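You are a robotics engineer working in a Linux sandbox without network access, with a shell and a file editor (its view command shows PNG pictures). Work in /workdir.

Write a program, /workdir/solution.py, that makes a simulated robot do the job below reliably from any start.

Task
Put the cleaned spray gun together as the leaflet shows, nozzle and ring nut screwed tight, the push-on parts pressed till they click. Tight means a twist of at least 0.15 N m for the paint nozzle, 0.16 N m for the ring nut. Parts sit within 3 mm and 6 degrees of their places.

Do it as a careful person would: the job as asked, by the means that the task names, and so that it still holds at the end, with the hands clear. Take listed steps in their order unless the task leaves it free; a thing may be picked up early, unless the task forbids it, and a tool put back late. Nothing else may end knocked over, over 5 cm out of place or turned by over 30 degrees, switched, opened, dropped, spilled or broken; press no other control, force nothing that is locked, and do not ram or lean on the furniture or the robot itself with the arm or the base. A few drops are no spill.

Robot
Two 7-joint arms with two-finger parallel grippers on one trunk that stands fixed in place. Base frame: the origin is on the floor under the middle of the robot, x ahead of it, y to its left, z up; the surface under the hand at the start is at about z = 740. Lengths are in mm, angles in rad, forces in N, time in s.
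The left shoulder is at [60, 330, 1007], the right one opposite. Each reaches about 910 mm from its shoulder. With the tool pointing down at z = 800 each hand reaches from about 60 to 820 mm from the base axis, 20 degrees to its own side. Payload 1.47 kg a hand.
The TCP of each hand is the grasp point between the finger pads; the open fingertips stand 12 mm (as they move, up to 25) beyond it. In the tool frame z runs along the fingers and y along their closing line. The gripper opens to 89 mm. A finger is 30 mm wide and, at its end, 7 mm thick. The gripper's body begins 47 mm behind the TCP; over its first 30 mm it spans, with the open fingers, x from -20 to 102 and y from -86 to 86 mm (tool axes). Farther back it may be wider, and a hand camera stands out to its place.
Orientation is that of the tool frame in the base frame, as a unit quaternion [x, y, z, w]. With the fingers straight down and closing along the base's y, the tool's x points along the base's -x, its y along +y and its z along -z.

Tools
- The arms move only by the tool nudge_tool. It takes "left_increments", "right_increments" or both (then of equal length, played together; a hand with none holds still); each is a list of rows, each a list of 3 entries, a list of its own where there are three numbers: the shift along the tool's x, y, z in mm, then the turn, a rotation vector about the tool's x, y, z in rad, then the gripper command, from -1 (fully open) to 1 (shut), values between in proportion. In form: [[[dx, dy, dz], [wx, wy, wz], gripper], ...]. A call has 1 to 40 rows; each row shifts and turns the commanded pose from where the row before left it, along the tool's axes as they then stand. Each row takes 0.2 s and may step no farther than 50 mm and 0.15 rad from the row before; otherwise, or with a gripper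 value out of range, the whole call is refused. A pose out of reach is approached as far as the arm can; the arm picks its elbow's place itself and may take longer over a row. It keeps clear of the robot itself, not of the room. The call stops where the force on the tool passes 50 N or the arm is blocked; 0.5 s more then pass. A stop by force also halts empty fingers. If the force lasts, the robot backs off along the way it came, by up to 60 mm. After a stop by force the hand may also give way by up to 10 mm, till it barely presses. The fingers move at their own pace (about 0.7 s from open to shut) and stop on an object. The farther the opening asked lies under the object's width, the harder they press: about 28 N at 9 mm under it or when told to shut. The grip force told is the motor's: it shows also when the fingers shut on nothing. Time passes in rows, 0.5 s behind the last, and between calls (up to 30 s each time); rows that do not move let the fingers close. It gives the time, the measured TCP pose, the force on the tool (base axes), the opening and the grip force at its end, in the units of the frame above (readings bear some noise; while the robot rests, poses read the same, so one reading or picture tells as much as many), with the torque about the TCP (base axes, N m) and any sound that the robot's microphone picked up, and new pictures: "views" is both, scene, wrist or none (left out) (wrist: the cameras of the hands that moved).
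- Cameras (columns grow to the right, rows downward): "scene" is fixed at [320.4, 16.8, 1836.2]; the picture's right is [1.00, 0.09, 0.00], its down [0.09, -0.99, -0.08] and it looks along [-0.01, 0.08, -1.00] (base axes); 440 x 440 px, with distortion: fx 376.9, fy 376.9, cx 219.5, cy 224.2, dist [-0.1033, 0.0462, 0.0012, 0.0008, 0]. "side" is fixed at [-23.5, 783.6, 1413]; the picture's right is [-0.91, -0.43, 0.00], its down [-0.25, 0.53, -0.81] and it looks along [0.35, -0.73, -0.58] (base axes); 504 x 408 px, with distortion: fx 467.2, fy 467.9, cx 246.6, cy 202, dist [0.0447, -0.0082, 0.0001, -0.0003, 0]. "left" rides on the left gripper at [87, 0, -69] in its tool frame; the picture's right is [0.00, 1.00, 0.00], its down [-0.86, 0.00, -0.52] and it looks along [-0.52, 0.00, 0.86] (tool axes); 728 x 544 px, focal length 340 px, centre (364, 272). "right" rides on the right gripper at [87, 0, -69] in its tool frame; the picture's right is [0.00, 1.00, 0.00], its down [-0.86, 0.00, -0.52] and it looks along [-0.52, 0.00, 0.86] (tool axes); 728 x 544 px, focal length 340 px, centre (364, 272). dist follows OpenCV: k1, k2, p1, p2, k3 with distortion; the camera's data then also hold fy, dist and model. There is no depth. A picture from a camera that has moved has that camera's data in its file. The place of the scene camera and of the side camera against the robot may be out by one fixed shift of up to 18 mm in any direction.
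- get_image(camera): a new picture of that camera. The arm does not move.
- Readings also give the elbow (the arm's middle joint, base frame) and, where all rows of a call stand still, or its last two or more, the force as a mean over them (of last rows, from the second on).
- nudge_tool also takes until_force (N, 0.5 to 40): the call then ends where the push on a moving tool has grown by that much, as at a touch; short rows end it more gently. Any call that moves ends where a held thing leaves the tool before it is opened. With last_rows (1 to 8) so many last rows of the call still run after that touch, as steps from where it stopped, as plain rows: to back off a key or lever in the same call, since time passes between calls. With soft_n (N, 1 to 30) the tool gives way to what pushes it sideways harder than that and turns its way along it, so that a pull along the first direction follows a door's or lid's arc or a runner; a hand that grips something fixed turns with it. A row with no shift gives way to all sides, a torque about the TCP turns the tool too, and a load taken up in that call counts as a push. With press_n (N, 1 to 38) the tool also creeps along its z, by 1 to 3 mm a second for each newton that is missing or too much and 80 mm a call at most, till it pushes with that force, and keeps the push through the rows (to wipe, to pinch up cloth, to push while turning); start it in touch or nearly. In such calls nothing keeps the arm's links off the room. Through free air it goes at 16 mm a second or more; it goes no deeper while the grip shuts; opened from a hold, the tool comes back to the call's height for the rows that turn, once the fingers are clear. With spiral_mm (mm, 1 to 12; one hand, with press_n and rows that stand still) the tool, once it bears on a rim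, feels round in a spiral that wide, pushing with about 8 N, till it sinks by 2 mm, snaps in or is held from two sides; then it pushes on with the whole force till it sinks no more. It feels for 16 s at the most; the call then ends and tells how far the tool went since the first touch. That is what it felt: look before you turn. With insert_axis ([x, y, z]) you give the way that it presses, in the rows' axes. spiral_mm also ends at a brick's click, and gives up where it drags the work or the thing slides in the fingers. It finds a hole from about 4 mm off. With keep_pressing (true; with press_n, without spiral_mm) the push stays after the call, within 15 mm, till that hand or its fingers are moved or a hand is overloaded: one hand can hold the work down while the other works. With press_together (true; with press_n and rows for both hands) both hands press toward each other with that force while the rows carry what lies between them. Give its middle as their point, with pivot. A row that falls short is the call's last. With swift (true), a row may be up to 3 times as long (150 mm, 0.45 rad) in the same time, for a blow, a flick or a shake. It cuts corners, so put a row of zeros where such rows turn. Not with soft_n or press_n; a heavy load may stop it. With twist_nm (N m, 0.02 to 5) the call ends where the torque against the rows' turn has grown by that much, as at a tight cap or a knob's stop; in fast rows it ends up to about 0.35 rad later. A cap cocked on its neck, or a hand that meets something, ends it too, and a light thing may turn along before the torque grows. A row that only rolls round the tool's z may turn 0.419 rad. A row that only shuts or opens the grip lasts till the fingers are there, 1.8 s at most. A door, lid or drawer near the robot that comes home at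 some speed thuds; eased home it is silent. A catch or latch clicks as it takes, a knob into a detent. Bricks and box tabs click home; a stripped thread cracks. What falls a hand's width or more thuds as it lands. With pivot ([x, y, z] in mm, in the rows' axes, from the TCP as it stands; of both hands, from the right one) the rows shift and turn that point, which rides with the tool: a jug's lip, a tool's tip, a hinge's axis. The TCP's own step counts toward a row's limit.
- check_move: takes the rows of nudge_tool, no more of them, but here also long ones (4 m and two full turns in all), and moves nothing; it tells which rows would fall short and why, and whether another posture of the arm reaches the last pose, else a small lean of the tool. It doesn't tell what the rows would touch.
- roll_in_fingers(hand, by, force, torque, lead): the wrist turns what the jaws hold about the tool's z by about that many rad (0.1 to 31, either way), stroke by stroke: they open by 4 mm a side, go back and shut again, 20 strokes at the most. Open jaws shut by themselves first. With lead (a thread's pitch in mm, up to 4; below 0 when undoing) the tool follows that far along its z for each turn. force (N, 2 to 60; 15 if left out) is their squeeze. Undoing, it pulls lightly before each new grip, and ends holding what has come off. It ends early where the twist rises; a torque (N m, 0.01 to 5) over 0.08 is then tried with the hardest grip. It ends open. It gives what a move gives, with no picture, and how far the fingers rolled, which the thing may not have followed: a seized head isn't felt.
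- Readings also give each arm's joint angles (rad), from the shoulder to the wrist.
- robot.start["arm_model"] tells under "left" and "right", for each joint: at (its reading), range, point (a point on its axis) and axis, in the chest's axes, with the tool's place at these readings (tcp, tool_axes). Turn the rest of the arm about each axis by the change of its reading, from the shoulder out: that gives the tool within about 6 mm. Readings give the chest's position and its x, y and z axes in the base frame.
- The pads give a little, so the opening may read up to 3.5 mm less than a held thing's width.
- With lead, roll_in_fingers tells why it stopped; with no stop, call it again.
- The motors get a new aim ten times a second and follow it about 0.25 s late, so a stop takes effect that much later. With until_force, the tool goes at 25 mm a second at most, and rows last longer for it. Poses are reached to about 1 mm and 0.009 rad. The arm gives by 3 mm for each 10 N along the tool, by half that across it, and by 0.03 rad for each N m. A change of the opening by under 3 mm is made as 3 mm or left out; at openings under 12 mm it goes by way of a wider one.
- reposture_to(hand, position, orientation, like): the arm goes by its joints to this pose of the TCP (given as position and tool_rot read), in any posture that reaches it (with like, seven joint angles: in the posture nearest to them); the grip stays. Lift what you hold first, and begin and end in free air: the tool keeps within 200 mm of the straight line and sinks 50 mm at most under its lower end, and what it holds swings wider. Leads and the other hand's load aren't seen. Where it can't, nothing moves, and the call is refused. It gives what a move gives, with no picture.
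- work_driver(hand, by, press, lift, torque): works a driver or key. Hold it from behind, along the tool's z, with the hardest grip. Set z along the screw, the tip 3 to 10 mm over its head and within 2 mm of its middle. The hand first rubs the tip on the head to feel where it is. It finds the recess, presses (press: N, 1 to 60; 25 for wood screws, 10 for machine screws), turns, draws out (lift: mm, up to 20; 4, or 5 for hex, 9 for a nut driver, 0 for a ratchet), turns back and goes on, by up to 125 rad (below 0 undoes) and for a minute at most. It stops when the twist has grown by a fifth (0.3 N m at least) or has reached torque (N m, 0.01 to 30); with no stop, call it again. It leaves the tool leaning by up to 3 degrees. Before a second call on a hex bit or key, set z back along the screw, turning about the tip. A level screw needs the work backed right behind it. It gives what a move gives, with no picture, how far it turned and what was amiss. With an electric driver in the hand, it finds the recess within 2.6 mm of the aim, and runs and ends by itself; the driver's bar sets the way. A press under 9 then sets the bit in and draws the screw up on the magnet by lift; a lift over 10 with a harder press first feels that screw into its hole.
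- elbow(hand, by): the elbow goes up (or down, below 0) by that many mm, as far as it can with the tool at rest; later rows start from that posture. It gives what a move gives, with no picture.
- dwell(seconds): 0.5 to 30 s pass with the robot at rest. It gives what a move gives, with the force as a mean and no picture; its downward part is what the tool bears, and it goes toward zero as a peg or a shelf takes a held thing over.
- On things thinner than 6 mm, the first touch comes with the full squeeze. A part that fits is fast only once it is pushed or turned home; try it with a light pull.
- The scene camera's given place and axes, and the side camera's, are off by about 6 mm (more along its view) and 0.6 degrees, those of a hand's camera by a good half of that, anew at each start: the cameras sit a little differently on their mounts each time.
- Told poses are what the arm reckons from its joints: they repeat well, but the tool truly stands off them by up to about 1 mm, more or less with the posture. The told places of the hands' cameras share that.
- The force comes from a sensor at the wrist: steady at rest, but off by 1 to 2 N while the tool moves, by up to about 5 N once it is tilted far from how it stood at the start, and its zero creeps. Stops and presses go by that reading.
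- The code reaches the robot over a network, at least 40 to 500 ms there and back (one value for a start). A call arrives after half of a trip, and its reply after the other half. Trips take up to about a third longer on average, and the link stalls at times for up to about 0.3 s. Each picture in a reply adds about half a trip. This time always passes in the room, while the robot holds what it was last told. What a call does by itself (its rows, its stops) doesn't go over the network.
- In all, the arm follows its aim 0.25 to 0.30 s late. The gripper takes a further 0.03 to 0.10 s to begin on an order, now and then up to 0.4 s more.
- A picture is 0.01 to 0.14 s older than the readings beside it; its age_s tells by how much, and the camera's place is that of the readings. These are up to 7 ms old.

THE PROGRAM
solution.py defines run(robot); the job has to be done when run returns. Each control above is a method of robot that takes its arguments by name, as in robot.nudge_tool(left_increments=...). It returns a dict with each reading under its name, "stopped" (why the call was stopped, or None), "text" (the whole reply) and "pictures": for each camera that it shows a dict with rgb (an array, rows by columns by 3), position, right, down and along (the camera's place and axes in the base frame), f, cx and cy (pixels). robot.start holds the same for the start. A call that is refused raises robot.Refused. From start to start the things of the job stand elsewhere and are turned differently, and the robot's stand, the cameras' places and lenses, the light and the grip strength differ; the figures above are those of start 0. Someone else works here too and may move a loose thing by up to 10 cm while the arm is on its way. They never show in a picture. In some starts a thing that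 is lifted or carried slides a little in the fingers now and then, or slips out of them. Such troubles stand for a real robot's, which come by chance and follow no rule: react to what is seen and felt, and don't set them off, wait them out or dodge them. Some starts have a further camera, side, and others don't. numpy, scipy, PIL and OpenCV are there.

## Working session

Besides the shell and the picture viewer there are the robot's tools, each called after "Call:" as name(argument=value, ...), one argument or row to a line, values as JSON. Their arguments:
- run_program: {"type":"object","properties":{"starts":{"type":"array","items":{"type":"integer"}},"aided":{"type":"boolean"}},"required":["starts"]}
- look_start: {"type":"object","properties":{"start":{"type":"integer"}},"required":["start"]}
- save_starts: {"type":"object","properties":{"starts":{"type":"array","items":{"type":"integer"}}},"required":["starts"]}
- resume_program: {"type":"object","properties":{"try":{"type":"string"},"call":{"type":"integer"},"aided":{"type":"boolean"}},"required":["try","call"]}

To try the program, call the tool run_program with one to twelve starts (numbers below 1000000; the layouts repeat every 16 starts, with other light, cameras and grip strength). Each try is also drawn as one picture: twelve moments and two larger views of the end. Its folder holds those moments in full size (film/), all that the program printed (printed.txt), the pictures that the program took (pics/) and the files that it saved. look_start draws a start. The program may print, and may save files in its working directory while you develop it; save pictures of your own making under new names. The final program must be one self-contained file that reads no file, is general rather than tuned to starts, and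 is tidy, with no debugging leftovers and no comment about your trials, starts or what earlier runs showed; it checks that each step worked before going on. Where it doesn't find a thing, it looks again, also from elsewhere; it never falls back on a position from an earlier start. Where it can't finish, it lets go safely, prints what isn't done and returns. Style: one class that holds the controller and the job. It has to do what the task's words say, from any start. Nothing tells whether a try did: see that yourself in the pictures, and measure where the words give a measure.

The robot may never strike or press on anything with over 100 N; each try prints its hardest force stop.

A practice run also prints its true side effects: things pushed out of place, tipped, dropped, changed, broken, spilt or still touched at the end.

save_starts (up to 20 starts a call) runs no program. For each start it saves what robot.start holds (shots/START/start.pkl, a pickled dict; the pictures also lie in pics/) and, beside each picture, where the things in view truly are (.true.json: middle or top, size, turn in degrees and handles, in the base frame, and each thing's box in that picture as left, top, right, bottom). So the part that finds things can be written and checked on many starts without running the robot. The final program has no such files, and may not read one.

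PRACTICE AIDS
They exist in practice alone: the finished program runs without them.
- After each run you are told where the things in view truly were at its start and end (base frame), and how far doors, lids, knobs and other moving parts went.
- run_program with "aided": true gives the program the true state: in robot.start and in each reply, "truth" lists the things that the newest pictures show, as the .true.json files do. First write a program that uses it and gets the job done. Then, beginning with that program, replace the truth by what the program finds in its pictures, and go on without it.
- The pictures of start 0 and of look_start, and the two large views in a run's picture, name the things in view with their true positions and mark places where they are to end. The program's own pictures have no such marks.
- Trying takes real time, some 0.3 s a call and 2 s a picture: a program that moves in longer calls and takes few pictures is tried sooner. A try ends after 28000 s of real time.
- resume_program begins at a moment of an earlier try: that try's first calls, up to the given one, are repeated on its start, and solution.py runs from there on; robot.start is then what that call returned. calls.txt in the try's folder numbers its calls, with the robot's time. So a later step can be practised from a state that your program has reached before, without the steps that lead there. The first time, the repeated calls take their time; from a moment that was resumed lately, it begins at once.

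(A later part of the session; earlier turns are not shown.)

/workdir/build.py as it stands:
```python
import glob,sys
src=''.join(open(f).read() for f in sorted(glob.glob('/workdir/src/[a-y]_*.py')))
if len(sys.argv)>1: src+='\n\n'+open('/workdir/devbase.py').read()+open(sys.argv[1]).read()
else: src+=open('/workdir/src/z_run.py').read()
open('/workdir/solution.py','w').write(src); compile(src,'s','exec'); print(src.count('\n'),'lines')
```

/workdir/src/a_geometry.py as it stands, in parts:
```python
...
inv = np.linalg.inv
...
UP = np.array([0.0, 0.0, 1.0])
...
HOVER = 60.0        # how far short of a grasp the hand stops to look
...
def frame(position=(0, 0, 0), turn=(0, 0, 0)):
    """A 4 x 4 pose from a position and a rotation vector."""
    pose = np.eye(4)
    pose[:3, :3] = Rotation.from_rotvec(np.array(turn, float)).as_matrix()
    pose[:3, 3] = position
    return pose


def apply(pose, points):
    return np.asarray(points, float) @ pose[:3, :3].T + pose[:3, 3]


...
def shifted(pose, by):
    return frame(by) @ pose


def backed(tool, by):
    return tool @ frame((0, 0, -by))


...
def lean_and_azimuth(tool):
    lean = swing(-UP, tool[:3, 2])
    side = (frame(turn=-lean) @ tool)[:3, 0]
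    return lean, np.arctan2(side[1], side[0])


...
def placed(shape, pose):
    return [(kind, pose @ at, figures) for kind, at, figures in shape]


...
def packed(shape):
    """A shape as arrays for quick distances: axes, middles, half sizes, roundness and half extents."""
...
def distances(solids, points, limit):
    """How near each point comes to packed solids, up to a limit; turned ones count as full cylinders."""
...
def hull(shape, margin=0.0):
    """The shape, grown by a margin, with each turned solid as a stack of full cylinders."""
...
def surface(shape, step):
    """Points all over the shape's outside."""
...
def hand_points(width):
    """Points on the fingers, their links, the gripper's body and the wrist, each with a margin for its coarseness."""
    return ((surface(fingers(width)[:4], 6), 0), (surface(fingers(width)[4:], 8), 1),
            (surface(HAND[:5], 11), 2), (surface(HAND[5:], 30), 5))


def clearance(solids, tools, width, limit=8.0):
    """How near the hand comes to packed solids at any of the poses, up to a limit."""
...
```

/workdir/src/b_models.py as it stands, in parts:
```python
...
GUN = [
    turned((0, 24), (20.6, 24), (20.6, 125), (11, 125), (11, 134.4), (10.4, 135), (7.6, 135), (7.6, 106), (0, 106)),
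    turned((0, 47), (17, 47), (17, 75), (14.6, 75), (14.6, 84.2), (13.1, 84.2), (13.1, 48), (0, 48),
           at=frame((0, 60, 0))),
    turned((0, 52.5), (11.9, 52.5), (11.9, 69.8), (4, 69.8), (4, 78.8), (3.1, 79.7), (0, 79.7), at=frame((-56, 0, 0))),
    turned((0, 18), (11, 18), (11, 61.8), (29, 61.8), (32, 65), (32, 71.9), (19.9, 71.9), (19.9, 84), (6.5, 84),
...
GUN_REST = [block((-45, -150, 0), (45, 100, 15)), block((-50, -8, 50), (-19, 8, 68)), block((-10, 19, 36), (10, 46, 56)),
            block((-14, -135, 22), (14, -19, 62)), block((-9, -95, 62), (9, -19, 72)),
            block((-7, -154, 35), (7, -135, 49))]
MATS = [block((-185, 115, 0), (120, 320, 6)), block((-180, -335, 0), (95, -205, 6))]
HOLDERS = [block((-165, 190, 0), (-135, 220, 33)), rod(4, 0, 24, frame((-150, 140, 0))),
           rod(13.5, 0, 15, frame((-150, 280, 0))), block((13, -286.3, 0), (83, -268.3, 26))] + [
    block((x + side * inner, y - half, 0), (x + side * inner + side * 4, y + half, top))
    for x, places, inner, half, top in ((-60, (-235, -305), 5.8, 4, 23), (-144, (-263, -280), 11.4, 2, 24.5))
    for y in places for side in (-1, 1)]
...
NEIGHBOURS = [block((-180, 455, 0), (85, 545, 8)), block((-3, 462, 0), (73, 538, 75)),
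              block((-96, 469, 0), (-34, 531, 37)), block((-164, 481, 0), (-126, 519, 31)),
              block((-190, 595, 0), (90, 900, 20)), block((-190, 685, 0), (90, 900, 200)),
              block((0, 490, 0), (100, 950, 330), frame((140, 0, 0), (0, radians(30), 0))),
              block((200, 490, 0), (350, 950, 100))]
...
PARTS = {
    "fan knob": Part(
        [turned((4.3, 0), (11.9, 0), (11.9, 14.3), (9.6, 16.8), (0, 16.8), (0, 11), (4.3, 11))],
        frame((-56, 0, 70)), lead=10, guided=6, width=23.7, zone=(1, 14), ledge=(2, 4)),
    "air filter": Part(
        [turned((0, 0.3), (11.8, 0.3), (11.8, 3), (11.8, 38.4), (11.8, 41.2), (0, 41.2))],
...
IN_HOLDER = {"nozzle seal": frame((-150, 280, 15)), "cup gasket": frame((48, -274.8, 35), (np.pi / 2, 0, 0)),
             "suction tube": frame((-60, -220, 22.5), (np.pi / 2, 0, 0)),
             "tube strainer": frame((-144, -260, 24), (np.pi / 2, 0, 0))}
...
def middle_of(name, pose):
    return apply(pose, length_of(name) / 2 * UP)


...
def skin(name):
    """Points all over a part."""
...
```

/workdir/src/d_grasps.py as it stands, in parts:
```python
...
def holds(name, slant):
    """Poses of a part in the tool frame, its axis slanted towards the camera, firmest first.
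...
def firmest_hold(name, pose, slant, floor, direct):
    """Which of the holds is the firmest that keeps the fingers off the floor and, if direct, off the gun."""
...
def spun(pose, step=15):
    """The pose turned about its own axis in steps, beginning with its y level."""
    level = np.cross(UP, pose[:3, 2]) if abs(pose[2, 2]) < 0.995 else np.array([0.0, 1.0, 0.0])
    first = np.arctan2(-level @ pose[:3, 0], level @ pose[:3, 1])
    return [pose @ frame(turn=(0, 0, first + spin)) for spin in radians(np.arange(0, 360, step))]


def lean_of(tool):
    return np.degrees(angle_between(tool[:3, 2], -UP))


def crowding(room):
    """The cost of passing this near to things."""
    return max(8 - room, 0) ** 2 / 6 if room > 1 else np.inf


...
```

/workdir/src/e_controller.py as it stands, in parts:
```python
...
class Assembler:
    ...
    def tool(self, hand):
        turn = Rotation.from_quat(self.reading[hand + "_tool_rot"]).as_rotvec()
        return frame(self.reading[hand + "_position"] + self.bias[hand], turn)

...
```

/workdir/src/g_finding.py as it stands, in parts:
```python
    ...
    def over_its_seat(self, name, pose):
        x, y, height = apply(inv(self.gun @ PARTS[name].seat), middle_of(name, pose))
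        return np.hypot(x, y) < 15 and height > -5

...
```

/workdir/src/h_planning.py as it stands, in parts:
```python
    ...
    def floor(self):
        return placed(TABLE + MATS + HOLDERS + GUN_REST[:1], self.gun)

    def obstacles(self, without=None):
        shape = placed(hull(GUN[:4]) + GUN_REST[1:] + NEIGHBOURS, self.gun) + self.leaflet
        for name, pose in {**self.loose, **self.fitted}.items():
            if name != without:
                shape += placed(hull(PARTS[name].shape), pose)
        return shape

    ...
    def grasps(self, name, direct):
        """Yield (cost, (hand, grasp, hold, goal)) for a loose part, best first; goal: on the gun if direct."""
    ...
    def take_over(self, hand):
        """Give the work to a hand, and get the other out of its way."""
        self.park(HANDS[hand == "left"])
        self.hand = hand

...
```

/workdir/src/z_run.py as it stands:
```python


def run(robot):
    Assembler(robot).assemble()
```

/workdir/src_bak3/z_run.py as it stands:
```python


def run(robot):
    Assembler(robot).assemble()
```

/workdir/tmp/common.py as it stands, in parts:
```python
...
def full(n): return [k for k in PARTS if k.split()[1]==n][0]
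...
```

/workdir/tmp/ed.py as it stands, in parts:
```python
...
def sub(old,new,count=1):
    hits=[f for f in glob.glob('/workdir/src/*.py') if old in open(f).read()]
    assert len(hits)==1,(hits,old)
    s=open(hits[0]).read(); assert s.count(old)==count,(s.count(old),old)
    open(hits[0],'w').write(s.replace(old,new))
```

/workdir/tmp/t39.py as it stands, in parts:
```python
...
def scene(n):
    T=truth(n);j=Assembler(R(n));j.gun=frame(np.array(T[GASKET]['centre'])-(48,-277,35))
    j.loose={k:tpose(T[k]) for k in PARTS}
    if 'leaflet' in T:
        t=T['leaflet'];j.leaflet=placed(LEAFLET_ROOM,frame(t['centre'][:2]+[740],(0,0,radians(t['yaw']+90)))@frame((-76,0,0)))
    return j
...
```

```bash
cd /workdir; cat tmp/t39.py tmp/off.py tmp/common.py tmp/ed.py; ls shots shots/8 shots/8/pics 2>/dev/null | head -40
```

```text
exec(open('/workdir/tmp/off.py').read())
import json
def truth(n):
    T={}
    for f in glob.glob(f'/workdir/runs/02[12]_start{n+16}/my/*survey.pkl'):
        T.update({t['name']:t for t in pickle.load(open(f,'rb'))['truth']})
    return T
def tpose(t):
    n=t['name'];h=t['size'][2];c=np.array(t['centre'],float);yaw=radians(t['yaw'])
    P=frame(c,(0,0,yaw))@frame(turn=(radians(t['tilt']),0,0)) if t['tilt']>45 else frame(c,(0,0,yaw))
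    if n in('tube strainer','cup gasket'): P=P@frame(turn=(np.pi,0,0))
    return P@frame((0,0,-h/2))
def scene(n):
    T=truth(n);j=Assembler(R(n));j.gun=frame(np.array(T[GASKET]['centre'])-(48,-277,35))
    j.loose={k:tpose(T[k]) for k in PARTS}
    if 'leaflet' in T:
        t=T['leaflet'];j.leaflet=placed(LEAFLET_ROOM,frame(t['centre'][:2]+[740],(0,0,radians(t['yaw']+90)))@frame((-76,0,0)))
    return j
def best(j,name,direct):
    for c,(h,tool,held,goal) in j.grasps(name,direct): return '%s%.0f(%s%.0f/%.0f)'%('' if direct else 'I',c,h[0],lean_of(tool),lean_of(goal)),c
    return 'NONE',99
if __name__=='__main__':
  for n in map(int,sys.argv[1:]):
    j=scene(n);out=[]
    for name in PARTS:
        if name!=SEAL:
            s,c=best(j,name,True)
            if c>16: s+=' '+best(j,name,False)[0]
            if c>5: out.append(name.split()[1]+' '+s)
        del j.loose[name];j.fitted[name]=j.gun@PARTS[name].seat
    print(n,bool(j.leaflet),' | '.join(out),flush=True)
import sys,pickle,time,glob,os
exec(compile(''.join(open(f).read() for f in sorted(glob.glob('/workdir/src/[a-y]_*.py'))),'src','exec'))
np.set_printoptions(suppress=True,precision=2,linewidth=170)
class R:
    Refused=Exception
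    def __init__(s,n): s.start=pickle.load(open(f'/workdir/shots/{n%16}/start.pkl','rb'))
class U(pickle.Unpickler):
    def find_class(s,m,n): return globals()[n] if n=='Hold' else super().find_class(m,n)
def state(run,n,ck):
    j=Assembler(R(n));j.__dict__.update(U(open(f'/workdir/runs/{run}_start{n}/my/ck_{ck}.ck','rb')).load());return j
def show(j,name,k=3):
    for direct in (True,False):
        t=time.time()
        for c,(h,tool,held,goal) in islice(j.grasps(name,direct),k):
            print(' ',direct,'%.1f'%c,h,'lean %.0f az %.0f'%(lean_of(tool),np.degrees(lean_and_azimuth(tool)[1])),'held',held[:3,3],held[:3,2],'goal lean %.0f az %.0f'%(lean_of(goal),np.degrees(lean_and_azimuth(goal)[1])),'%.1fs'%(time.time()-t))
import sys,pickle,time,glob,os
_src=''.join(open(f).read() for f in sorted(glob.glob('/workdir/src/[a-c]_*.py')))
exec(compile(_src,'src','exec'))
np.set_printoptions(suppress=True,precision=2,linewidth=170)
MOUNT0=frame((86.75,0,-69.45))@frame(turn=(0,-0.5435,0))@frame(turn=(0,0,np.pi/2))
def overlay(view,shape,cover=(),size=330,pad=1.25,rot=False,label='',colour=(0,255,0),gain=1.0,centre=None,span=None):
    pts,px,n,w=outline(view,shape,cover,2.0)
    allp=project(view,surface(shape,8))[0]
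    c=(allp.min(0)+allp.max(0))/2 if centre is None else centre;r=np.ptp(allp,axis=0).max()/2*pad if span is None else span
    s=size/(2*r)*(-1 if rot else 1)
    M=np.array([[s,0,size/2-s*c[0]],[0,s,size/2-s*c[1]]])
    im=cv2.warpAffine((255*(np.clip(view['rgb']/255,0,1))**(1/gain)).astype(np.uint8)[:,:,::-1],M,(size,size),flags=cv2.INTER_CUBIC)
    for p in px@M[:,:2].T+M[:,2]: cv2.circle(im,(int(round(p[0]*16)),int(round(p[1]*16))),12,colour,-1,cv2.LINE_AA,4)
    cv2.putText(im,label,(4,14),0,0.45,(0,255,255),1)
    return im
def tile(ims,cols,out):
    ims=list(ims)
    while len(ims)%cols: ims.append(np.zeros_like(ims[0]))
    cv2.imwrite(out,np.vstack([np.hstack(ims[i:i+cols]) for i in range(0,len(ims),cols)]))
def load(f,width=None):
    d=pickle.load(open(f[:-4]+'.pkl','rb'));p=dict(d['pic']);p['rgb']=cv2.imread(f[:-4]+'.png')[:,:,::-1]
    v=make_view(p,d.get('offset',np.zeros(3)),d.get('camera',MOUNT),d['correction'],d['width']);v['d']=d;v['file']=f;return v
def full(n): return [k for k in PARTS if k.split()[1]==n][0]
def truth_pose(t):
    n=t['name'];h=t['size'][2];c=np.array(t['centre'],float);yaw=radians(t['yaw'])
    P=frame(c,(0,0,yaw))@frame(turn=(radians(t['tilt']),0,0)) if t['tilt']>45 else frame(c,(0,0,yaw))
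    if n in('tube strainer','cup gasket'): P=P@frame(turn=(np.pi,0,0))
    return P@frame((0,0,-h/2))
def survey(d):
    vs=[load(f) for f in sorted(glob.glob(d+'/my/*survey.png'))];T={}
    for v in vs: T.update({t['name']:t for t in v['d']['truth']})
    return vs,T,vs[0]['d']['gun']
STARTS=sorted(glob.glob('/workdir/runs/02[12]_start*'))
def grey_of(v):
    g=v['d']['gun'];table=apply(g,list(product(range(-220,150,12),range(-390,440,12),[0])))
    table=table[in_sight(v,table,placed(GUN+GUN_REST+MATS,g))]
    return np.median(sample(v['rgb'],project(v,table)[0]),axis=0)
def cover_of(d,n): return placed(GUN+GUN_REST[1:]+HOLDERS,d['gun'])+sum([placed(PARTS[m].shape,p) for m,p in {**d['loose'],**d['fitted']}.items() if m!=n],[])
def loadt(f,grey=None):
    v=load(f);v['tints']=tints(v,v['d'].get('grey') if grey is None else grey);return v
import glob
def sub(old,new,count=1):
    hits=[f for f in glob.glob('/workdir/src/*.py') if old in open(f).read()]
    assert len(hits)==1,(hits,old)
    s=open(hits[0]).read(); assert s.count(old)==count,(s.count(old),old)
    open(hits[0],'w').write(s.replace(old,new))
shots:
0
1
10
11
12
13
14
15
2
3
4
5
6
7
8
9

shots/8:
pics
start.pkl

shots/8/pics:
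000_left.json
000_left.png
000_left.true.json
000_right.json
000_right.png
000_right.true.json
000_scene.json
000_scene.png
000_scene.true.json
000_side.json
000_side.png
000_side.true.json
```

```bash
cd /workdir; cat > tmp/t40.py <<'E'
exec(open('/workdir/tmp/t39.py').read().split("if __name__")[0])
def topview(j,out,names=None,extra=[],s=1.5,c=(0,0),size=(700,1100)):
    im=np.full(size+(3,),255,np.uint8)
    def P(p):
        q=apply(inv(j.gun),p); return np.stack([size[1]/2-(q[:,1]-c[1])*s,size[0]/2-(q[:,0]-c[0])*s],1).astype(np.int32)
    def dr(shape,col,fill=False):
        for so in shape:
            h=cv2.convexHull(P(surface([so],6)))
            cv2.fillPoly(im,[h],col) if fill else cv2.polylines(im,[h],True,col,1)
    dr(placed(MATS+GUN_REST[:1],j.gun),(220,220,220),True)
    dr(placed(HOLDERS+GUN+GUN_REST[1:]+NEIGHBOURS,j.gun)+j.leaflet,(120,120,0))
    for n,p in j.loose.items():
        dr(placed(PARTS[n].shape,p),(0,0,200));cv2.putText(im,n.split()[1],tuple(map(int,P(middle_of(n,p)[None])[0])),0,0.4,(0,0,0),1)
    for e in extra: dr(e,(0,160,0))
    cv2.imwrite(out,im)
if __name__=='__main__':
    j=scene(8);topview(j,'/workdir/tmp/o.png',c=(-30,50),s=1.3,size=(520,1050))
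    print(j.gun[:3,3]);print({n:(middle_of(n,p)-j.gun[:3,3]).round().tolist() for n,p in j.loose.items()})
E
python3 tmp/t40.py
```

```text
[475. -40. 740.]
{'fan knob': [-33.0, 123.0, 14.0], 'air filter': [9.0, 178.0, 27.0], 'filter cover': [-173.0, -12.0, 10.0], 'valve spring': [-56.0, 32.0, 18.0], 'valve stem': [-120.0, -98.0, 26.0], 'nozzle seal': [-150.0, 280.0, 17.0], 'paint nozzle': [-63.0, -156.0, 11.0], 'air baffle': [112.0, -106.0, 6.0], 'air cap': [70.0, 100.0, 24.0], 'ring nut': [-132.0, 340.0, 18.0], 'cup gasket': [48.0, -277.0, 35.0], 'suction tube': [-61.0, -270.0, 23.0], 'tube strainer': [-144.0, -274.0, 24.0]}
```

View /workdir/tmp/o.png

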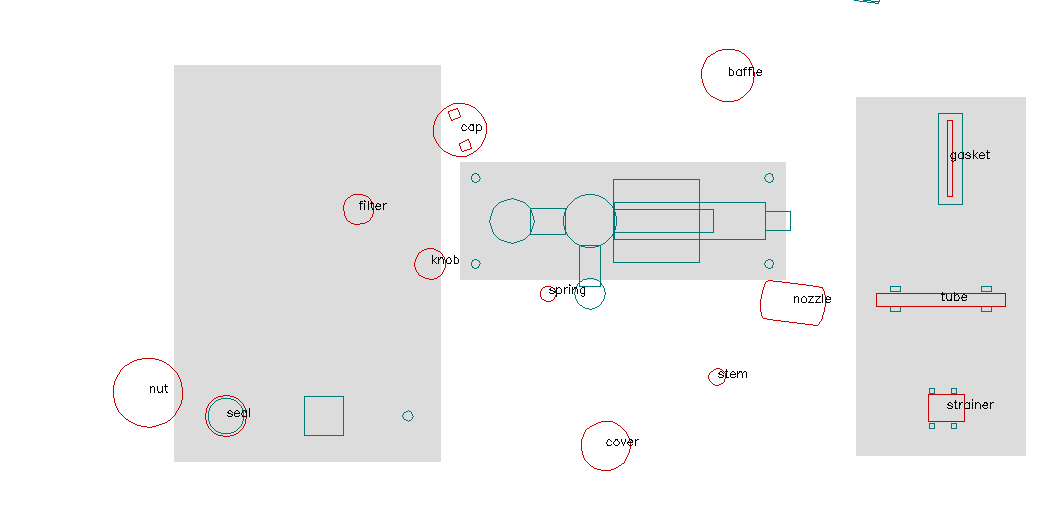

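```bash
cd /workdir; cat > tmp/t41.py <<'E'
exec(open('/workdir/tmp/t40.py').read().split("if __name__")[0])
j=scene(8);name='valve spring'
for n in list(PARTS)[:3]: del j.loose[n];j.fitted[n]=j.gun@PARTS[n].seat
part,pose=PARTS[name],j.loose[name]
shape=j.obstacles(name);solids,floor,ev=packed(shape),packed(j.floor()),packed(shape+j.floor())
res=[]
for way in (pose,):
  for slant in range(-75,76,15):
    for tp in spun(way):
      for direct in (True,False):
        i=firmest_hold(name,tp,slant,ev,direct)
        if i is None: continue
        held=holds(name,slant)[0][i];tool=tp@inv(held)
        def cl(tools,w):
            return min(distances(solids,apply(t,p),20).min()-m for t in tools for p,m in hand_points(round(w)))
        hover=backed(tool,HOVER)
        res.append((cl([backed(tool,b) for b in (0,20,40)],part.width+10),cl([shifted(hover,u*UP) for u in (0,40,80,140)],part.width+10),clearance(floor,[backed(tool,4)],part.width+10),slant,round(np.degrees(lean_and_azimuth(tool)[1])),direct,held[:3,3].round(1).tolist(),holds(name,slant)[1][i]))
for r in sorted(res,key=lambda r:-r[0])[:14]: print('%.1f %.1f %.1f'%r[:3],r[3:])
E
python3 tmp/t41.py
```

```text
Traceback (most recent call last):
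  File "/workdir/tmp/t41.py", line 1, in <module>
    exec(open('/workdir/tmp/t40.py').read().split("if __name__")[0])
    ~~~~^^^^^^^^^^^^^^^^^^^^^^^^^^^^^^^^^^^^^^^^^^^^^^^^^^^^^^^^^^^^
  File "<string>", line 1
    exec(open('/workdir/tmp/t39.py').read().split("
                                                  ^
SyntaxError: unterminated string literal (detected at line 1)
```

```bash
cd /workdir; python3 - <<'E'
a=open('tmp/t39.py').read().split("if __name__")[0]
b=open('tmp/t40.py').read().split('\n',1)[1].split("if __name__")[0]
open('tmp/sc.py','w').write(a+b)
s=open('tmp/t41.py').read().split('\n',1)[1]
open('tmp/t41.py','w').write("exec(open('/workdir/tmp/sc.py').read())\n"+s)
E
python3 tmp/t41.py
```

```text
14.7 15.0 -26.8 (-75, 165, False, [21.4, 0.0, 24.1], np.float64(1.0))
14.7 15.0 -9.6 (75, -15, False, [-21.4, 0.0, 24.1], np.float64(1.0))
13.8 15.0 -26.3 (-75, 180, False, [20.4, 0.0, 23.6], np.float64(1.0))
13.8 15.0 -10.7 (75, 0, False, [-20.4, 0.0, 23.6], np.float64(1.0))
10.2 15.0 -18.7 (-60, 150, False, [23.6, 0.0, 32.4], np.float64(1.0))
10.2 15.0 4.9 (60, -30, False, [-23.6, 0.0, 32.4], np.float64(1.0))
10.2 15.0 -23.3 (-60, 165, False, [20.6, 0.0, 28.4], np.float64(1.0))
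10.2 15.0 5.5 (60, -15, False, [-20.6, 0.0, 28.4], np.float64(1.0))
9.3 15.0 -9.6 (75, 15, False, [-21.4, 0.0, 24.1], np.float64(1.0))
9.3 15.0 -26.8 (-75, -165, False, [21.4, 0.0, 24.1], np.float64(1.0))
9.2 15.0 -26.9 (-75, 150, False, [28.4, 0.0, 28.6], np.float64(1.0))
9.2 15.0 -1.7 (75, -30, False, [-28.4, 0.0, 28.6], np.float64(1.0))
8.8 15.0 -13.5 (-60, 120, False, [29.6, 0.0, 32.4], np.float64(1.0))
8.8 15.0 3.4 (60, -60, False, [-29.6, 0.0, 32.4], np.float64(1.0))
```

```bash
cd /workdir; cat >> tmp/t41.py <<'E'
print()
for r in sorted([r for r in res if abs(r[3])<50 and r[2]>0],key=lambda r:-r[0])[:10]: print('%.1f %.1f %.1f'%r[:3],r[3:])
print()
for r in sorted([r for r in res if r[5] and r[2]>0],key=lambda r:-r[0])[:6]: print('%.1f %.1f %.1f'%r[:3],r[3:])
E
python3 tmp/t41.py | tail -18
```

```text
8.6 15.0 0.1 (-45, 135, False, [21.7, 0.0, 39.7], np.float64(1.0))
8.6 15.0 4.4 (45, -45, False, [-21.7, 0.0, 39.7], np.float64(1.0))
7.1 15.0 4.1 (-45, 120, False, [26.7, 0.0, 36.2], np.float64(1.0))
6.8 15.0 5.1 (-30, 135, False, [14.0, 0.0, 41.0], np.float64(1.0))
6.8 15.0 4.8 (-45, 150, False, [19.7, 0.0, 35.7], np.float64(1.0))
6.8 15.0 4.8 (45, -30, False, [-19.7, 0.0, 35.7], np.float64(1.0))
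5.4 15.0 5.0 (-45, 165, False, [16.7, 0.0, 32.2], np.float64(1.0))
5.4 15.0 5.0 (45, -15, False, [-16.7, 0.0, 32.2], np.float64(1.0))
4.5 15.0 4.1 (45, -60, False, [-26.7, 0.0, 36.2], np.float64(1.0))
3.6 15.0 5.1 (30, -45, False, [-14.0, 0.0, 41.0], np.float64(1.0))

3.2 15.0 8.0 (-45, 120, True, [30.7, 0.0, 43.2], np.float64(0.8679393923933999))
3.2 15.0 8.0 (45, -60, True, [-30.7, 0.0, 43.2], np.float64(0.8679393923933999))
2.6 15.0 5.6 (-45, 135, True, [28.7, 0.0, 45.2], np.float64(0.5673506473629427))
2.6 15.0 8.0 (45, -45, True, [-28.7, 0.0, 45.2], np.float64(0.5673506473629427))
-2.3 15.0 8.0 (-30, 135, True, [25.0, 0.0, 47.0], np.float64(0.9539997532691495))
-2.3 15.0 8.0 (30, -45, True, [-25.0, 0.0, 47.0], np.float64(0.9539997532691495))
```

```bash
cd /workdir; cat > tmp/t42.py <<'E'
exec(open('/workdir/tmp/sc.py').read())
j=scene(8);j.loose={};j.leaflet=[]
ex=[];G=[]
body=packed(GUN_REST[:1]);allg=packed(hull(GUN[:4])+GUN_REST)
for n in range(16):
    k=scene(n);G.append(k.gun[:2,3].tolist())
    mind=[]
    for name,p in k.loose.items():
        if name in IN_HOLDER: continue
        ex.append(placed(PARTS[name].shape,j.gun@inv(k.gun)@p))
        mind+= [distances(packed(hull(placed(PARTS[o].shape,q))),apply(p,skin(name)),99).min() for o,q in k.loose.items() if o!=name]
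    print(n,'%.0f'%min(mind),[nm.split()[1] for nm,p in k.loose.items() if abs(p[2,2])<0.9 and nm not in IN_HOLDER],end='; ')
print(G)
topview(j,'/workdir/tmp/o.png',extra=ex,c=(-30,50),s=1.3,size=(520,1050))
E
python3 tmp/t42.py
```

```text
0 44 ['nozzle']; 1 34 ['nozzle']; 2 43 ['nozzle']; 3 45 ['nozzle']; 4 37 ['nozzle']; 5 44 ['nozzle']; 6 29 ['nozzle']; 7 40 ['nozzle']; 8 20 ['nozzle']; 9 57 ['nozzle']; 10 30 ['nozzle']; 11 25 ['nozzle']; 12 51 ['nozzle']; 13 20 ['nozzle']; 14 59 ['nozzle']; 15 40 ['nozzle']; [[425.0, 60.0], [525.0, 10.0], [425.0, 160.0], [475.0, -40.0], [525.0, 110.0], [425.0, -40.0], [475.0, -40.0], [475.0, 110.0], [475.0, -40.0], [475.0, 60.0], [425.0, 110.0], [475.0, 110.0], [525.0, 10.0], [525.0, 10.0], [475.0, 60.0], [525.0, 110.0]]
```

View /workdir/tmp/o.png

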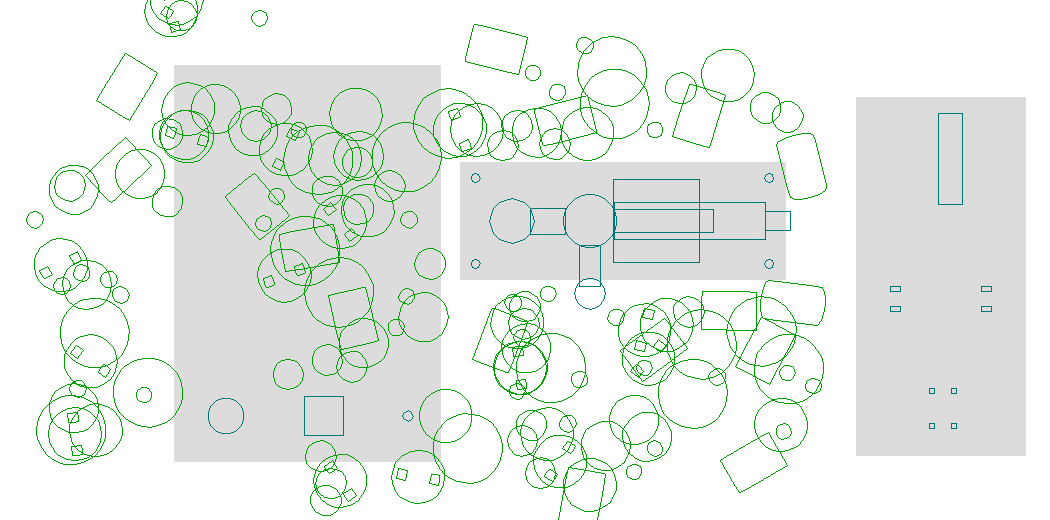

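```bash
cd /workdir; cp -r src src_bak4; cat > tmp/t43.py <<'E'
exec(open('/workdir/tmp/sc.py').read())
def best(j,name,direct):
    for c,o in j.grasps(name,direct): return c,lean_of(o[1])
    return 99,0
rng=np.random.default_rng(int(sys.argv[1]));k=scene(8)
nozzle=k.loose['paint nozzle'];nz=frame(-middle_of('paint nozzle',nozzle)*(1,1,0))@nozzle
for name in sys.argv[2].split(','):
    name=[p for p in PARTS if p.split()[1]==name][0]
    j=scene(0);j.gun=k.gun;j.leaflet=[];j.loose={};j.fitted={}
    for p in PARTS:
        if p==name: break
        j.fitted[p]=j.gun@PARTS[p].seat
    plate=packed(placed(GUN_REST[:1],j.gun));obs=packed(j.obstacles());bad=[];nd=0;N=int(sys.argv[3]);t=time.time()
    for i in range(N):
        while True:
            xy=j.gun[:3,3]+(rng.uniform(-100,100),rng.uniform(-190,112),0)
            p=frame(xy,(0,0,rng.uniform(0,6.3)))
            if name=='paint nozzle': p=frame(xy*(1,1,0),(0,0,rng.uniform(0,6.3)))@nz
            pts=apply(p,skin(name));d=distances(plate,pts,50).min()
            if 3<d<14 and distances(obs,pts,50).min()>5 and (pts[:,1]-j.gun[1,3]).max()<114: break
        j.loose={name:p}
        c,l=best(j,name,True)
        if c>16:
            nd+=1;c2,l2=best(j,name,False)
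            if c2>30: bad.append('%s %.0f/%.0f'%((xy-j.gun[:3,3])[:2].round().tolist(),c,c2))
    print(name,'indirect',nd,'bad',len(bad),'of',N,'%.0fs'%(time.time()-t),' '.join(bad),flush=True)
E
(python3 tmp/t43.py 1 knob,filter,cover,spring 24 > tmp/a.txt & python3 tmp/t43.py 1 stem,nozzle,baffle,cap,nut 24 > tmp/b.txt; wait); cat tmp/a.txt tmp/b.txt
```

```text
fan knob indirect 0 bad 0 of 24 11s 
air filter indirect 0 bad 0 of 24 8s 
filter cover indirect 0 bad 0 of 24 7s 
valve spring indirect 3 bad 3 of 24 17s [-55.0, -25.0] 99/99 [-56.0, 10.0] 99/99 [-60.0, -40.0] 18/99
valve stem indirect 1 bad 1 of 24 14s [-59.0, -20.0] 99/99
paint nozzle indirect 24 bad 1 of 24 30s [-70.0, 39.0] 99/99
air baffle indirect 0 bad 0 of 24 10s 
air cap indirect 0 bad 0 of 24 9s 
ring nut indirect 0 bad 0 of 24 7s 
```

```bash
cd /workdir/tmp; cat > e4.py <<'E'
from ed import sub
sub('''        poses += [frame(spot)] if length < 3 * radius else []''','''        poses += [frame(spot)] if length < 9 * radius else []''')
sub('''            way += [shifted(backed(tool, by), 12 * UP) for by in (0, 20, 40)]
            extra = crowding(clearance(solids, way, part.width + 10))
            if extra == np.inf or clearance(floor, [backed(tool, 4)], part.width + 10) < 1:
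                return np.inf, None
''','''            extra = crowding(clearance(solids, way, part.width + 10))
            if extra == np.inf or clearance(floor, [backed(tool, 4)], part.width + 10) < 1:
                return np.inf, None
            extra += self.lift(name, tool, turned_pose, everything)[0]
''')
sub('''                    if lean_of(tool) < 50:''','''                    if lean_of(tool) < 62:''')
sub('''    def grasps(self, name, direct):''','''    def lift(self, name, tool, pose, solids):
        """The cost and the shifts of the freest way to lift a part: up, and back along the tool."""
        load, ways = apply(pose, skin(name))[::5], []
        for rise in (12, 3, 25):
            shifts = [rise * UP - back * tool[:3, 2] for back in (0, 10, 20, 35, 55)]
            room = clearance(solids, [shifted(tool, by) for by in shifts[1:]], PARTS[name].width)
            room = min(room, 6 + distances(solids, (load + np.array(shifts)[:, None]).reshape(-1, 3), 2).min() * 2)
            ways.append((crowding(room), len(ways), shifts[::4]))
            if room > 7:
                break
        return min(ways)[::2]

    def grasps(self, name, direct):''')
sub('''        lift = [12 * UP, 12 * UP - 35 * tool[:3, 2]]
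''','''        lift = self.lift(name, tool, self.loose[name], packed(self.obstacles(name) + self.floor()))[1]
''')
E
python3 e4.py; cd ..; (python3 tmp/t43.py 1 spring 40 > tmp/a.txt & python3 tmp/t43.py 1 stem,nozzle 24 > tmp/b.txt; wait); cat tmp/a.txt tmp/b.txt; python3 tmp/t39.py 8 6
```

```text
valve spring indirect 4 bad 0 of 40 32s 
valve stem indirect 2 bad 0 of 24 19s 
paint nozzle indirect 24 bad 1 of 24 30s [-70.0, 39.0] 99/99
8 True spring 20(r45/45) I8(r30/30) | nozzle 20(r24/90) I6(r24/0) | gasket 7(r0/0) | strainer 13(r30/30)
6 True stem 11(r30/30) | nozzle 17(r61/30) I10(r21/15) | gasket 7(r0/0) | strainer 13(r30/30)
```

```bash
cd /workdir/tmp; cat > e5.py <<'E'
from ed import sub
sub('''        """The cost and the shifts of the freest way to lift a part: up, and back along the tool."""
        load, ways''','''        """The cost and the shifts of the freest way to lift a part: off its seat, or up and back along the tool."""
        if self.over_its_seat(name, pose):
            seat = self.gun @ PARTS[name].seat
            return 0, [max(PARTS[name].lead + 6 - (inv(seat) @ pose)[2, 3], 3) * seat[:3, 2]]
        load, ways''')
sub('''            room = clearance(solids, [shifted(tool, by) for by in shifts[1:]], PARTS[name].width)
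            room = min(room, 6 + distances(solids, (load + np.array(shifts)[:, None]).reshape(-1, 3), 2).min() * 2)
''','''            gap = distances(solids, (load + np.array(shifts)[:, None]).reshape(-1, 3), 2).min()
            room = min(clearance(solids, [shifted(tool, by) for by in shifts[1:]], PARTS[name].width), max(6 + 2 * gap, 1.5))
''')
sub('''            seat = self.gun @ part.seat
            lift = [max(part.lead + 6 - (inv(seat) @ self.loose[name])[2, 3], 3) * seat[:3, 2]]
            self.take_over(hand)''','''            self.take_over(hand)''')
E
python3 e5.py; cd ..; sed -i 's/bad.append(.*/bad.append("%s %.0f\/%.0f"%((xy-j.gun[:3,3])[:2].round().tolist(),c,c2));BAD.append(p)/; s/^rng=/BAD=[];rng=/' tmp/t43.py; cat >> tmp/t43.py <<'E'
j.loose={};topview(j,'/workdir/tmp/o.png',extra=[hull(placed(PARTS[name].shape,p)) for p in BAD],c=(0,-20),s=2,size=(480,700))
E
python3 tmp/t43.py 2 nozzle 120
```

```text
paint nozzle indirect 120 bad 3 of 120 146s [2.0, -173.0] 99/99 [-77.0, 7.0] 99/99 [-18.0, -180.0] 24/99
```

View /workdir/tmp/o.png

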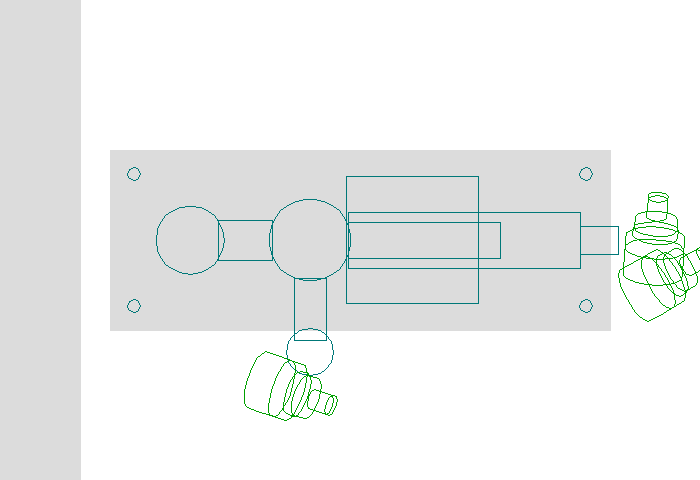

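```bash
cd /workdir; python3 build.py tmp/full.py
```

```text
1921 lines
```

Call:
run_program(
  starts=[24,33,36,37,38,39],
  aided=true,
)

```text
start 24: the program ran to its end; ended at 462 s after 247 calls; force stops 0; side effects: none; picture: runs/044_start24/film.png
truly, at the start (base frame, mm): valve spring middle [419.0, -8.0, 758.0], turned 63.0 degrees; valve stem middle [355.0, -138.0, 766.0], turned 42.0 degrees; nozzle seal middle [325.0, 240.0, 757.0], turned -90.0 degrees; air baffle middle [587.0, -146.0, 746.0], turned -77.0 degrees; air cap middle [545.0, 60.0, 764.0], turned -161.0 degrees; air filter middle [484.0, 138.0, 767.0], turned 109.0 degrees; paint nozzle middle [412.0, -196.0, 751.0], turned -7.0 degrees; ring nut middle [343.0, 300.0, 758.0], turned -93.0 degrees; filter cover middle [302.0, -52.0, 750.0], turned 131.0 degrees; fan knob middle [442.0, 83.0, 754.0], turned -131.0 degrees; cup gasket middle [523.0, -317.0, 775.0], turned -180.0 degrees; suction tube middle [414.0, -310.0, 763.0], turned 0.0 degrees; tube strainer middle [331.0, -314.0, 764.0], turned 180.0 degrees
truly, at the end (base frame, mm): valve spring middle [419.0, -8.0, 758.0], turned 63.0 degrees; valve stem middle [355.0, -138.0, 766.0], turned 42.0 degrees; nozzle seal middle [325.0, 240.0, 757.0], turned -90.0 degrees; air baffle middle [587.0, -146.0, 746.0], turned -77.0 degrees; air cap middle [545.0, 60.0, 764.0], turned -161.0 degrees; air filter middle [475.0, 21.0, 811.0], turned 83.0 degrees; paint nozzle middle [412.0, -196.0, 751.0], turned -7.0 degrees; ring nut middle [343.0, 300.0, 758.0], turned -93.0 degrees; filter cover middle [475.0, 20.0, 827.0], turned 146.0 degrees; fan knob middle [419.0, -40.0, 819.0], turned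 -130.0 degrees; cup gasket middle [523.0, -317.0, 775.0], turned -180.0 degrees; suction tube middle [414.0, -310.0, 763.0], turned 0.0 degrees; tube strainer middle [331.0, -314.0, 764.0], turned 180.0 degrees; bubble level middle [330.0, 460.0, 759.0], turned -90.0 degrees; paint sieve middle [410.0, 460.0, 762.0], turned -90.0 degrees; flow cup middle [510.0, 460.0, 781.0], turned -90.0 degrees
air filter something has been moved | valve spring something has been moved | valve spring there is no way to take it | Stopped (valve spring: there is no way to take it). Not done: valve spring, valve stem, no | END t=462 real=496

start 33: the program ran to its end; ended at 1610 s after 838 calls; force stops 0; side effects: none; picture: runs/044_start33/film.png
truly, at the start (base frame, mm): valve spring middle [595.0, 234.0, 764.0], turned -30.0 degrees; valve stem middle [660.0, 14.0, 766.0], turned 148.0 degrees; nozzle seal middle [375.0, 290.0, 757.0], turned -90.0 degrees; air baffle middle [445.0, -49.0, 746.0], turned 46.0 degrees; air cap middle [361.0, 407.0, 761.0], turned -173.0 degrees; air filter middle [548.0, 212.0, 767.0], turned 101.0 degrees; paint nozzle middle [567.0, -153.0, 751.0], turned 104.0 degrees; ring nut middle [411.0, -143.0, 754.0], turned -165.0 degrees; filter cover middle [427.0, 59.0, 750.0], turned 19.0 degrees; fan knob middle [310.0, 213.0, 748.0], turned 143.0 degrees; cup gasket middle [573.0, -267.0, 775.0], turned -180.0 degrees; suction tube middle [464.0, -260.0, 763.0], turned 0.0 degrees; tube strainer middle [381.0, -264.0, 764.0], turned 180.0 degrees
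truly, at the end (base frame, mm): valve spring middle [525.0, 10.0, 863.0], turned -54.0 degrees; valve stem middle [525.0, 10.0, 882.0], turned -122.0 degrees; nozzle seal middle [525.0, 10.0, 867.0], turned -125.0 degrees; air baffle middle [525.0, 10.0, 871.0], turned 165.0 degrees; air cap middle [525.0, 10.0, 898.0], turned 91.0 degrees; air filter middle [525.0, 70.0, 811.0], turned 58.0 degrees; paint nozzle middle [525.0, 10.0, 890.0], turned -175.0 degrees; ring nut middle [525.0, 10.0, 872.0], turned -125.0 degrees; filter cover middle [525.0, 70.0, 827.0], turned 19.0 degrees; fan knob middle [469.0, 10.0, 819.0], turned 144.0 degrees; cup gasket middle [393.0, -69.0, 769.0], turned 0.0 degrees; suction tube middle [464.0, -260.0, 763.0], turned 0.0 degrees; tube strainer middle [381.0, -264.0, 764.0], turned 180.0 degrees; bubble level middle [380.0, 510.0, 759.0], turned -90.0 degrees; paint sieve middle [460.0, 510.0, 762.0], turned -90.0 degrees; flow cup middle [560.0, 510.0, 781.0], turned -90.0 degrees
air baffle something has been moved | cup gasket it doesn't go on | cup gasket it can't be put on as it is held | Stopped (cup gasket: it doesn't go on). Not done: cup gasket, suction tube, tube strainer. | END t=1610 real=1101

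start 36: the program ran to its end; ended at 1023 s after 613 calls; force stops 0; side effects: none; picture: runs/044_start36/film.png
truly, at the start (base frame, mm): valve spring middle [595.0, 60.0, 758.0], turned -148.0 degrees; valve stem middle [485.0, 501.0, 766.0], turned -6.0 degrees; nozzle seal middle [375.0, 390.0, 757.0], turned -90.0 degrees; air baffle middle [595.0, 197.0, 746.0], turned 97.0 degrees; air cap middle [483.0, 345.0, 767.0], turned -69.0 degrees; air filter middle [552.0, 264.0, 767.0], turned -45.0 degrees; paint nozzle middle [629.0, 466.0, 754.0], turned 59.0 degrees; ring nut middle [412.0, 140.0, 754.0], turned -171.0 degrees; filter cover middle [611.0, 398.0, 756.0], turned -106.0 degrees; fan knob middle [344.0, 317.0, 754.0], turned 26.0 degrees; cup gasket middle [573.0, -167.0, 775.0], turned 180.0 degrees; suction tube middle [464.0, -160.0, 763.0], turned 0.0 degrees; tube strainer middle [381.0, -164.0, 764.0], turned 180.0 degrees; leaflet middle [781.0, 83.0, 873.0], turned -103.0 degrees
truly, at the end (base frame, mm): valve spring middle [525.0, 110.0, 863.0], turned 164.0 degrees; valve stem middle [524.0, 110.0, 882.0], turned -30.0 degrees; nozzle seal middle [525.0, 111.0, 867.0], turned -137.0 degrees; air baffle middle [526.0, 110.0, 871.0], turned 98.0 degrees; air cap middle [525.0, 110.0, 898.0], turned -90.0 degrees; air filter middle [525.0, 170.0, 811.0], turned -79.0 degrees; paint nozzle middle [525.0, 110.0, 890.0], turned -27.0 degrees; ring nut middle [525.0, 110.0, 872.0], turned -166.0 degrees; filter cover middle [525.0, 170.0, 827.0], turned -165.0 degrees; fan knob middle [469.0, 110.0, 819.0], turned -3.0 degrees; cup gasket middle [525.0, 35.0, 840.0], turned 180.0 degrees; suction tube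 middle [525.0, -12.0, 840.0], turned 0.0 degrees; tube strainer middle [525.0, -64.0, 840.0], turned 179.0 degrees; paint sieve middle [460.0, 610.0, 762.0], turned -90.0 degrees; flow cup middle [560.0, 610.0, 781.0], turned -90.0 degrees
cup gasket it doesn't go on | The spray gun is put together. | END t=1023 real=756

start 37: the program ran to its end; ended at 1367 s after 721 calls; force stops 0; side effects: none; picture: runs/044_start37/film.png
truly, at the start (base frame, mm): valve spring middle [581.0, 214.0, 758.0], turned -71.0 degrees; valve stem middle [524.0, -15.0, 766.0], turned -122.0 degrees; nozzle seal middle [275.0, 240.0, 757.0], turned -90.0 degrees; air baffle middle [347.0, 16.0, 746.0], turned -17.0 degrees; air cap middle [319.0, -85.0, 761.0], turned 138.0 degrees; air filter middle [268.0, 5.0, 761.0], turned -103.0 degrees; paint nozzle middle [325.0, -175.0, 754.0], turned 62.0 degrees; ring nut middle [472.0, 169.0, 760.0], turned -173.0 degrees; filter cover middle [630.0, 263.0, 750.0], turned 102.0 degrees; fan knob middle [313.0, 143.0, 754.0], turned -61.0 degrees; cup gasket middle [473.0, -317.0, 775.0], turned -180.0 degrees; suction tube middle [364.0, -310.0, 763.0], turned 0.0 degrees; tube strainer middle [281.0, -314.0, 764.0], turned 180.0 degrees; leaflet middle [727.0, -85.0, 873.0], turned -76.0 degrees
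truly, at the end (base frame, mm): valve spring middle [425.0, -40.0, 863.0], turned -119.0 degrees; valve stem middle [426.0, -39.0, 882.0], turned -124.0 degrees; nozzle seal middle [424.0, -40.0, 867.0], turned -132.0 degrees; air baffle middle [425.0, -40.0, 871.0], turned -122.0 degrees; air cap middle [426.0, -40.0, 898.0], turned 91.0 degrees; air filter middle [425.0, 20.0, 811.0], turned -75.0 degrees; paint nozzle middle [425.0, -40.0, 890.0], turned -166.0 degrees; ring nut middle [425.0, -40.0, 872.0], turned 167.0 degrees; filter cover middle [425.0, 20.0, 827.0], turned 41.0 degrees; fan knob middle [369.0, -40.0, 819.0], turned -61.0 degrees; cup gasket middle [425.0, -123.0, 839.0], turned -178.0 degrees; suction tube middle [364.0, -310.0, 763.0], turned 0.0 degrees; tube strainer middle [281.0, -314.0, 764.0], turned 180.0 degrees; flow cup middle [460.0, 460.0, 781.0], turned -90.0 degrees; paint sieve middle [360.0, 460.0, 762.0], turned -90.0 degrees; bubble level middle [280.0, 460.0, 759.0], turned -90.0 degrees
air filter the hand didn't get there | cup gasket it doesn't go on | cup gasket it can't be put on as it is held | cup gasket it doesn't sit in its place | cup gasket there is no way to take it | Stopped (cup gasket: there is no way to take it). Not done: cup gasket, suction tube, tube | END t=1367 real=894

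start 38: the program ran to its end; ended at 1268 s after 640 calls; force stops 0; side effects: none; picture: runs/044_start38/film.png
truly, at the start (base frame, mm): valve spring middle [300.0, -90.0, 758.0], turned -157.0 degrees; valve stem middle [401.0, -60.0, 766.0], turned -92.0 degrees; nozzle seal middle [325.0, 240.0, 757.0], turned -90.0 degrees; air baffle middle [318.0, -187.0, 746.0], turned 49.0 degrees; air cap middle [441.0, 367.0, 761.0], turned -64.0 degrees; air filter middle [502.0, 360.0, 761.0], turned 32.0 degrees; paint nozzle middle [406.0, -147.0, 754.0], turned -1.0 degrees; ring nut middle [452.0, 179.0, 760.0], turned -75.0 degrees; filter cover middle [544.0, 219.0, 756.0], turned -144.0 degrees; fan knob middle [577.0, -110.0, 748.0], turned 148.0 degrees; cup gasket middle [523.0, -317.0, 775.0], turned -180.0 degrees; suction tube middle [414.0, -310.0, 763.0], turned 0.0 degrees; tube strainer middle [331.0, -314.0, 764.0], turned 180.0 degrees; leaflet middle [768.0, -66.0, 873.0], turned -102.0 degrees
truly, at the end (base frame, mm): valve spring middle [475.0, -40.0, 863.0], turned -174.0 degrees; valve stem middle [475.0, -40.0, 882.0], turned 70.0 degrees; nozzle seal middle [475.0, -40.0, 867.0], turned -109.0 degrees; air baffle middle [475.0, -40.0, 871.0], turned 48.0 degrees; air cap middle [475.0, -40.0, 898.0], turned -90.0 degrees; air filter middle [475.0, 20.0, 811.0], turned -26.0 degrees; paint nozzle middle [475.0, -40.0, 890.0], turned -94.0 degrees; ring nut middle [475.0, -40.0, 872.0], turned -101.0 degrees; filter cover middle [475.0, 20.0, 827.0], turned 171.0 degrees; fan knob middle [419.0, -40.0, 819.0], turned 147.0 degrees; cup gasket middle [475.0, -114.0, 840.0], turned -180.0 degrees; suction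 tube middle [475.0, -162.0, 840.0], turned 0.0 degrees; tube strainer middle [475.0, -214.0, 840.0], turned 179.0 degrees; bubble level middle [330.0, 460.0, 759.0], turned -90.0 degrees; paint sieve middle [410.0, 460.0, 762.0], turned -90.0 degrees; flow cup middle [510.0, 460.0, 781.0], turned -90.0 degrees
air filter it doesn't lie as planned | cup gasket it doesn't go on | The spray gun is put together. | END t=1268 real=831

start 39: the program ran to its end; ended at 1118 s after 600 calls; force stops 0; side effects: none; picture: runs/044_start39/film.png
truly, at the start (base frame, mm): valve spring middle [313.0, -39.0, 758.0], turned 94.0 degrees; valve stem middle [353.0, 117.0, 766.0], turned 123.0 degrees; nozzle seal middle [325.0, 390.0, 757.0], turned -90.0 degrees; air baffle middle [561.0, 419.0, 752.0], turned 58.0 degrees; air cap middle [530.0, 344.0, 767.0], turned -26.0 degrees; air filter middle [633.0, 424.0, 761.0], turned 70.0 degrees; paint nozzle middle [383.0, 179.0, 754.0], turned 69.0 degrees; ring nut middle [550.0, 219.0, 760.0], turned 51.0 degrees; filter cover middle [381.0, 284.0, 756.0], turned -179.0 degrees; fan knob middle [405.0, 34.0, 748.0], turned 120.0 degrees; cup gasket middle [523.0, -167.0, 775.0], turned 180.0 degrees; suction tube middle [414.0, -160.0, 763.0], turned 0.0 degrees; tube strainer middle [331.0, -164.0, 764.0], turned 180.0 degrees
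truly, at the end (base frame, mm): valve spring middle [475.0, 110.0, 863.0], turned 126.0 degrees; valve stem middle [475.0, 110.0, 883.0], turned 107.0 degrees; nozzle seal middle [475.0, 110.0, 867.0], turned -143.0 degrees; air cap middle [476.0, 110.0, 898.0], turned -90.0 degrees; paint nozzle middle [475.0, 110.0, 890.0], turned -134.0 degrees; ring nut middle [475.0, 110.0, 872.0], turned 42.0 degrees; filter cover middle [475.0, 170.0, 827.0], turned 137.0 degrees; fan knob middle [419.0, 110.0, 819.0], turned 136.0 degrees; cup gasket middle [475.0, 26.0, 839.0], turned -179.0 degrees; suction tube middle [414.0, -160.0, 763.0], turned 0.0 degrees; tube strainer middle [331.0, -164.0, 764.0], turned 180.0 degrees; bubble level middle [330.0, 610.0, 759.0], turned -90.0 degrees; paint sieve middle [410.0, 610.0, 762.0], turned -90.0 degrees; flow cup middle [510.0, 610.0, 781.0], turned -90.0 degrees
cup gasket it doesn't go on | cup gasket it doesn't sit in its place | cup gasket there is no way to take it | Stopped (cup gasket: there is no way to take it). Not done: cup gasket, suction tube, tube | END t=1118 real=806
```

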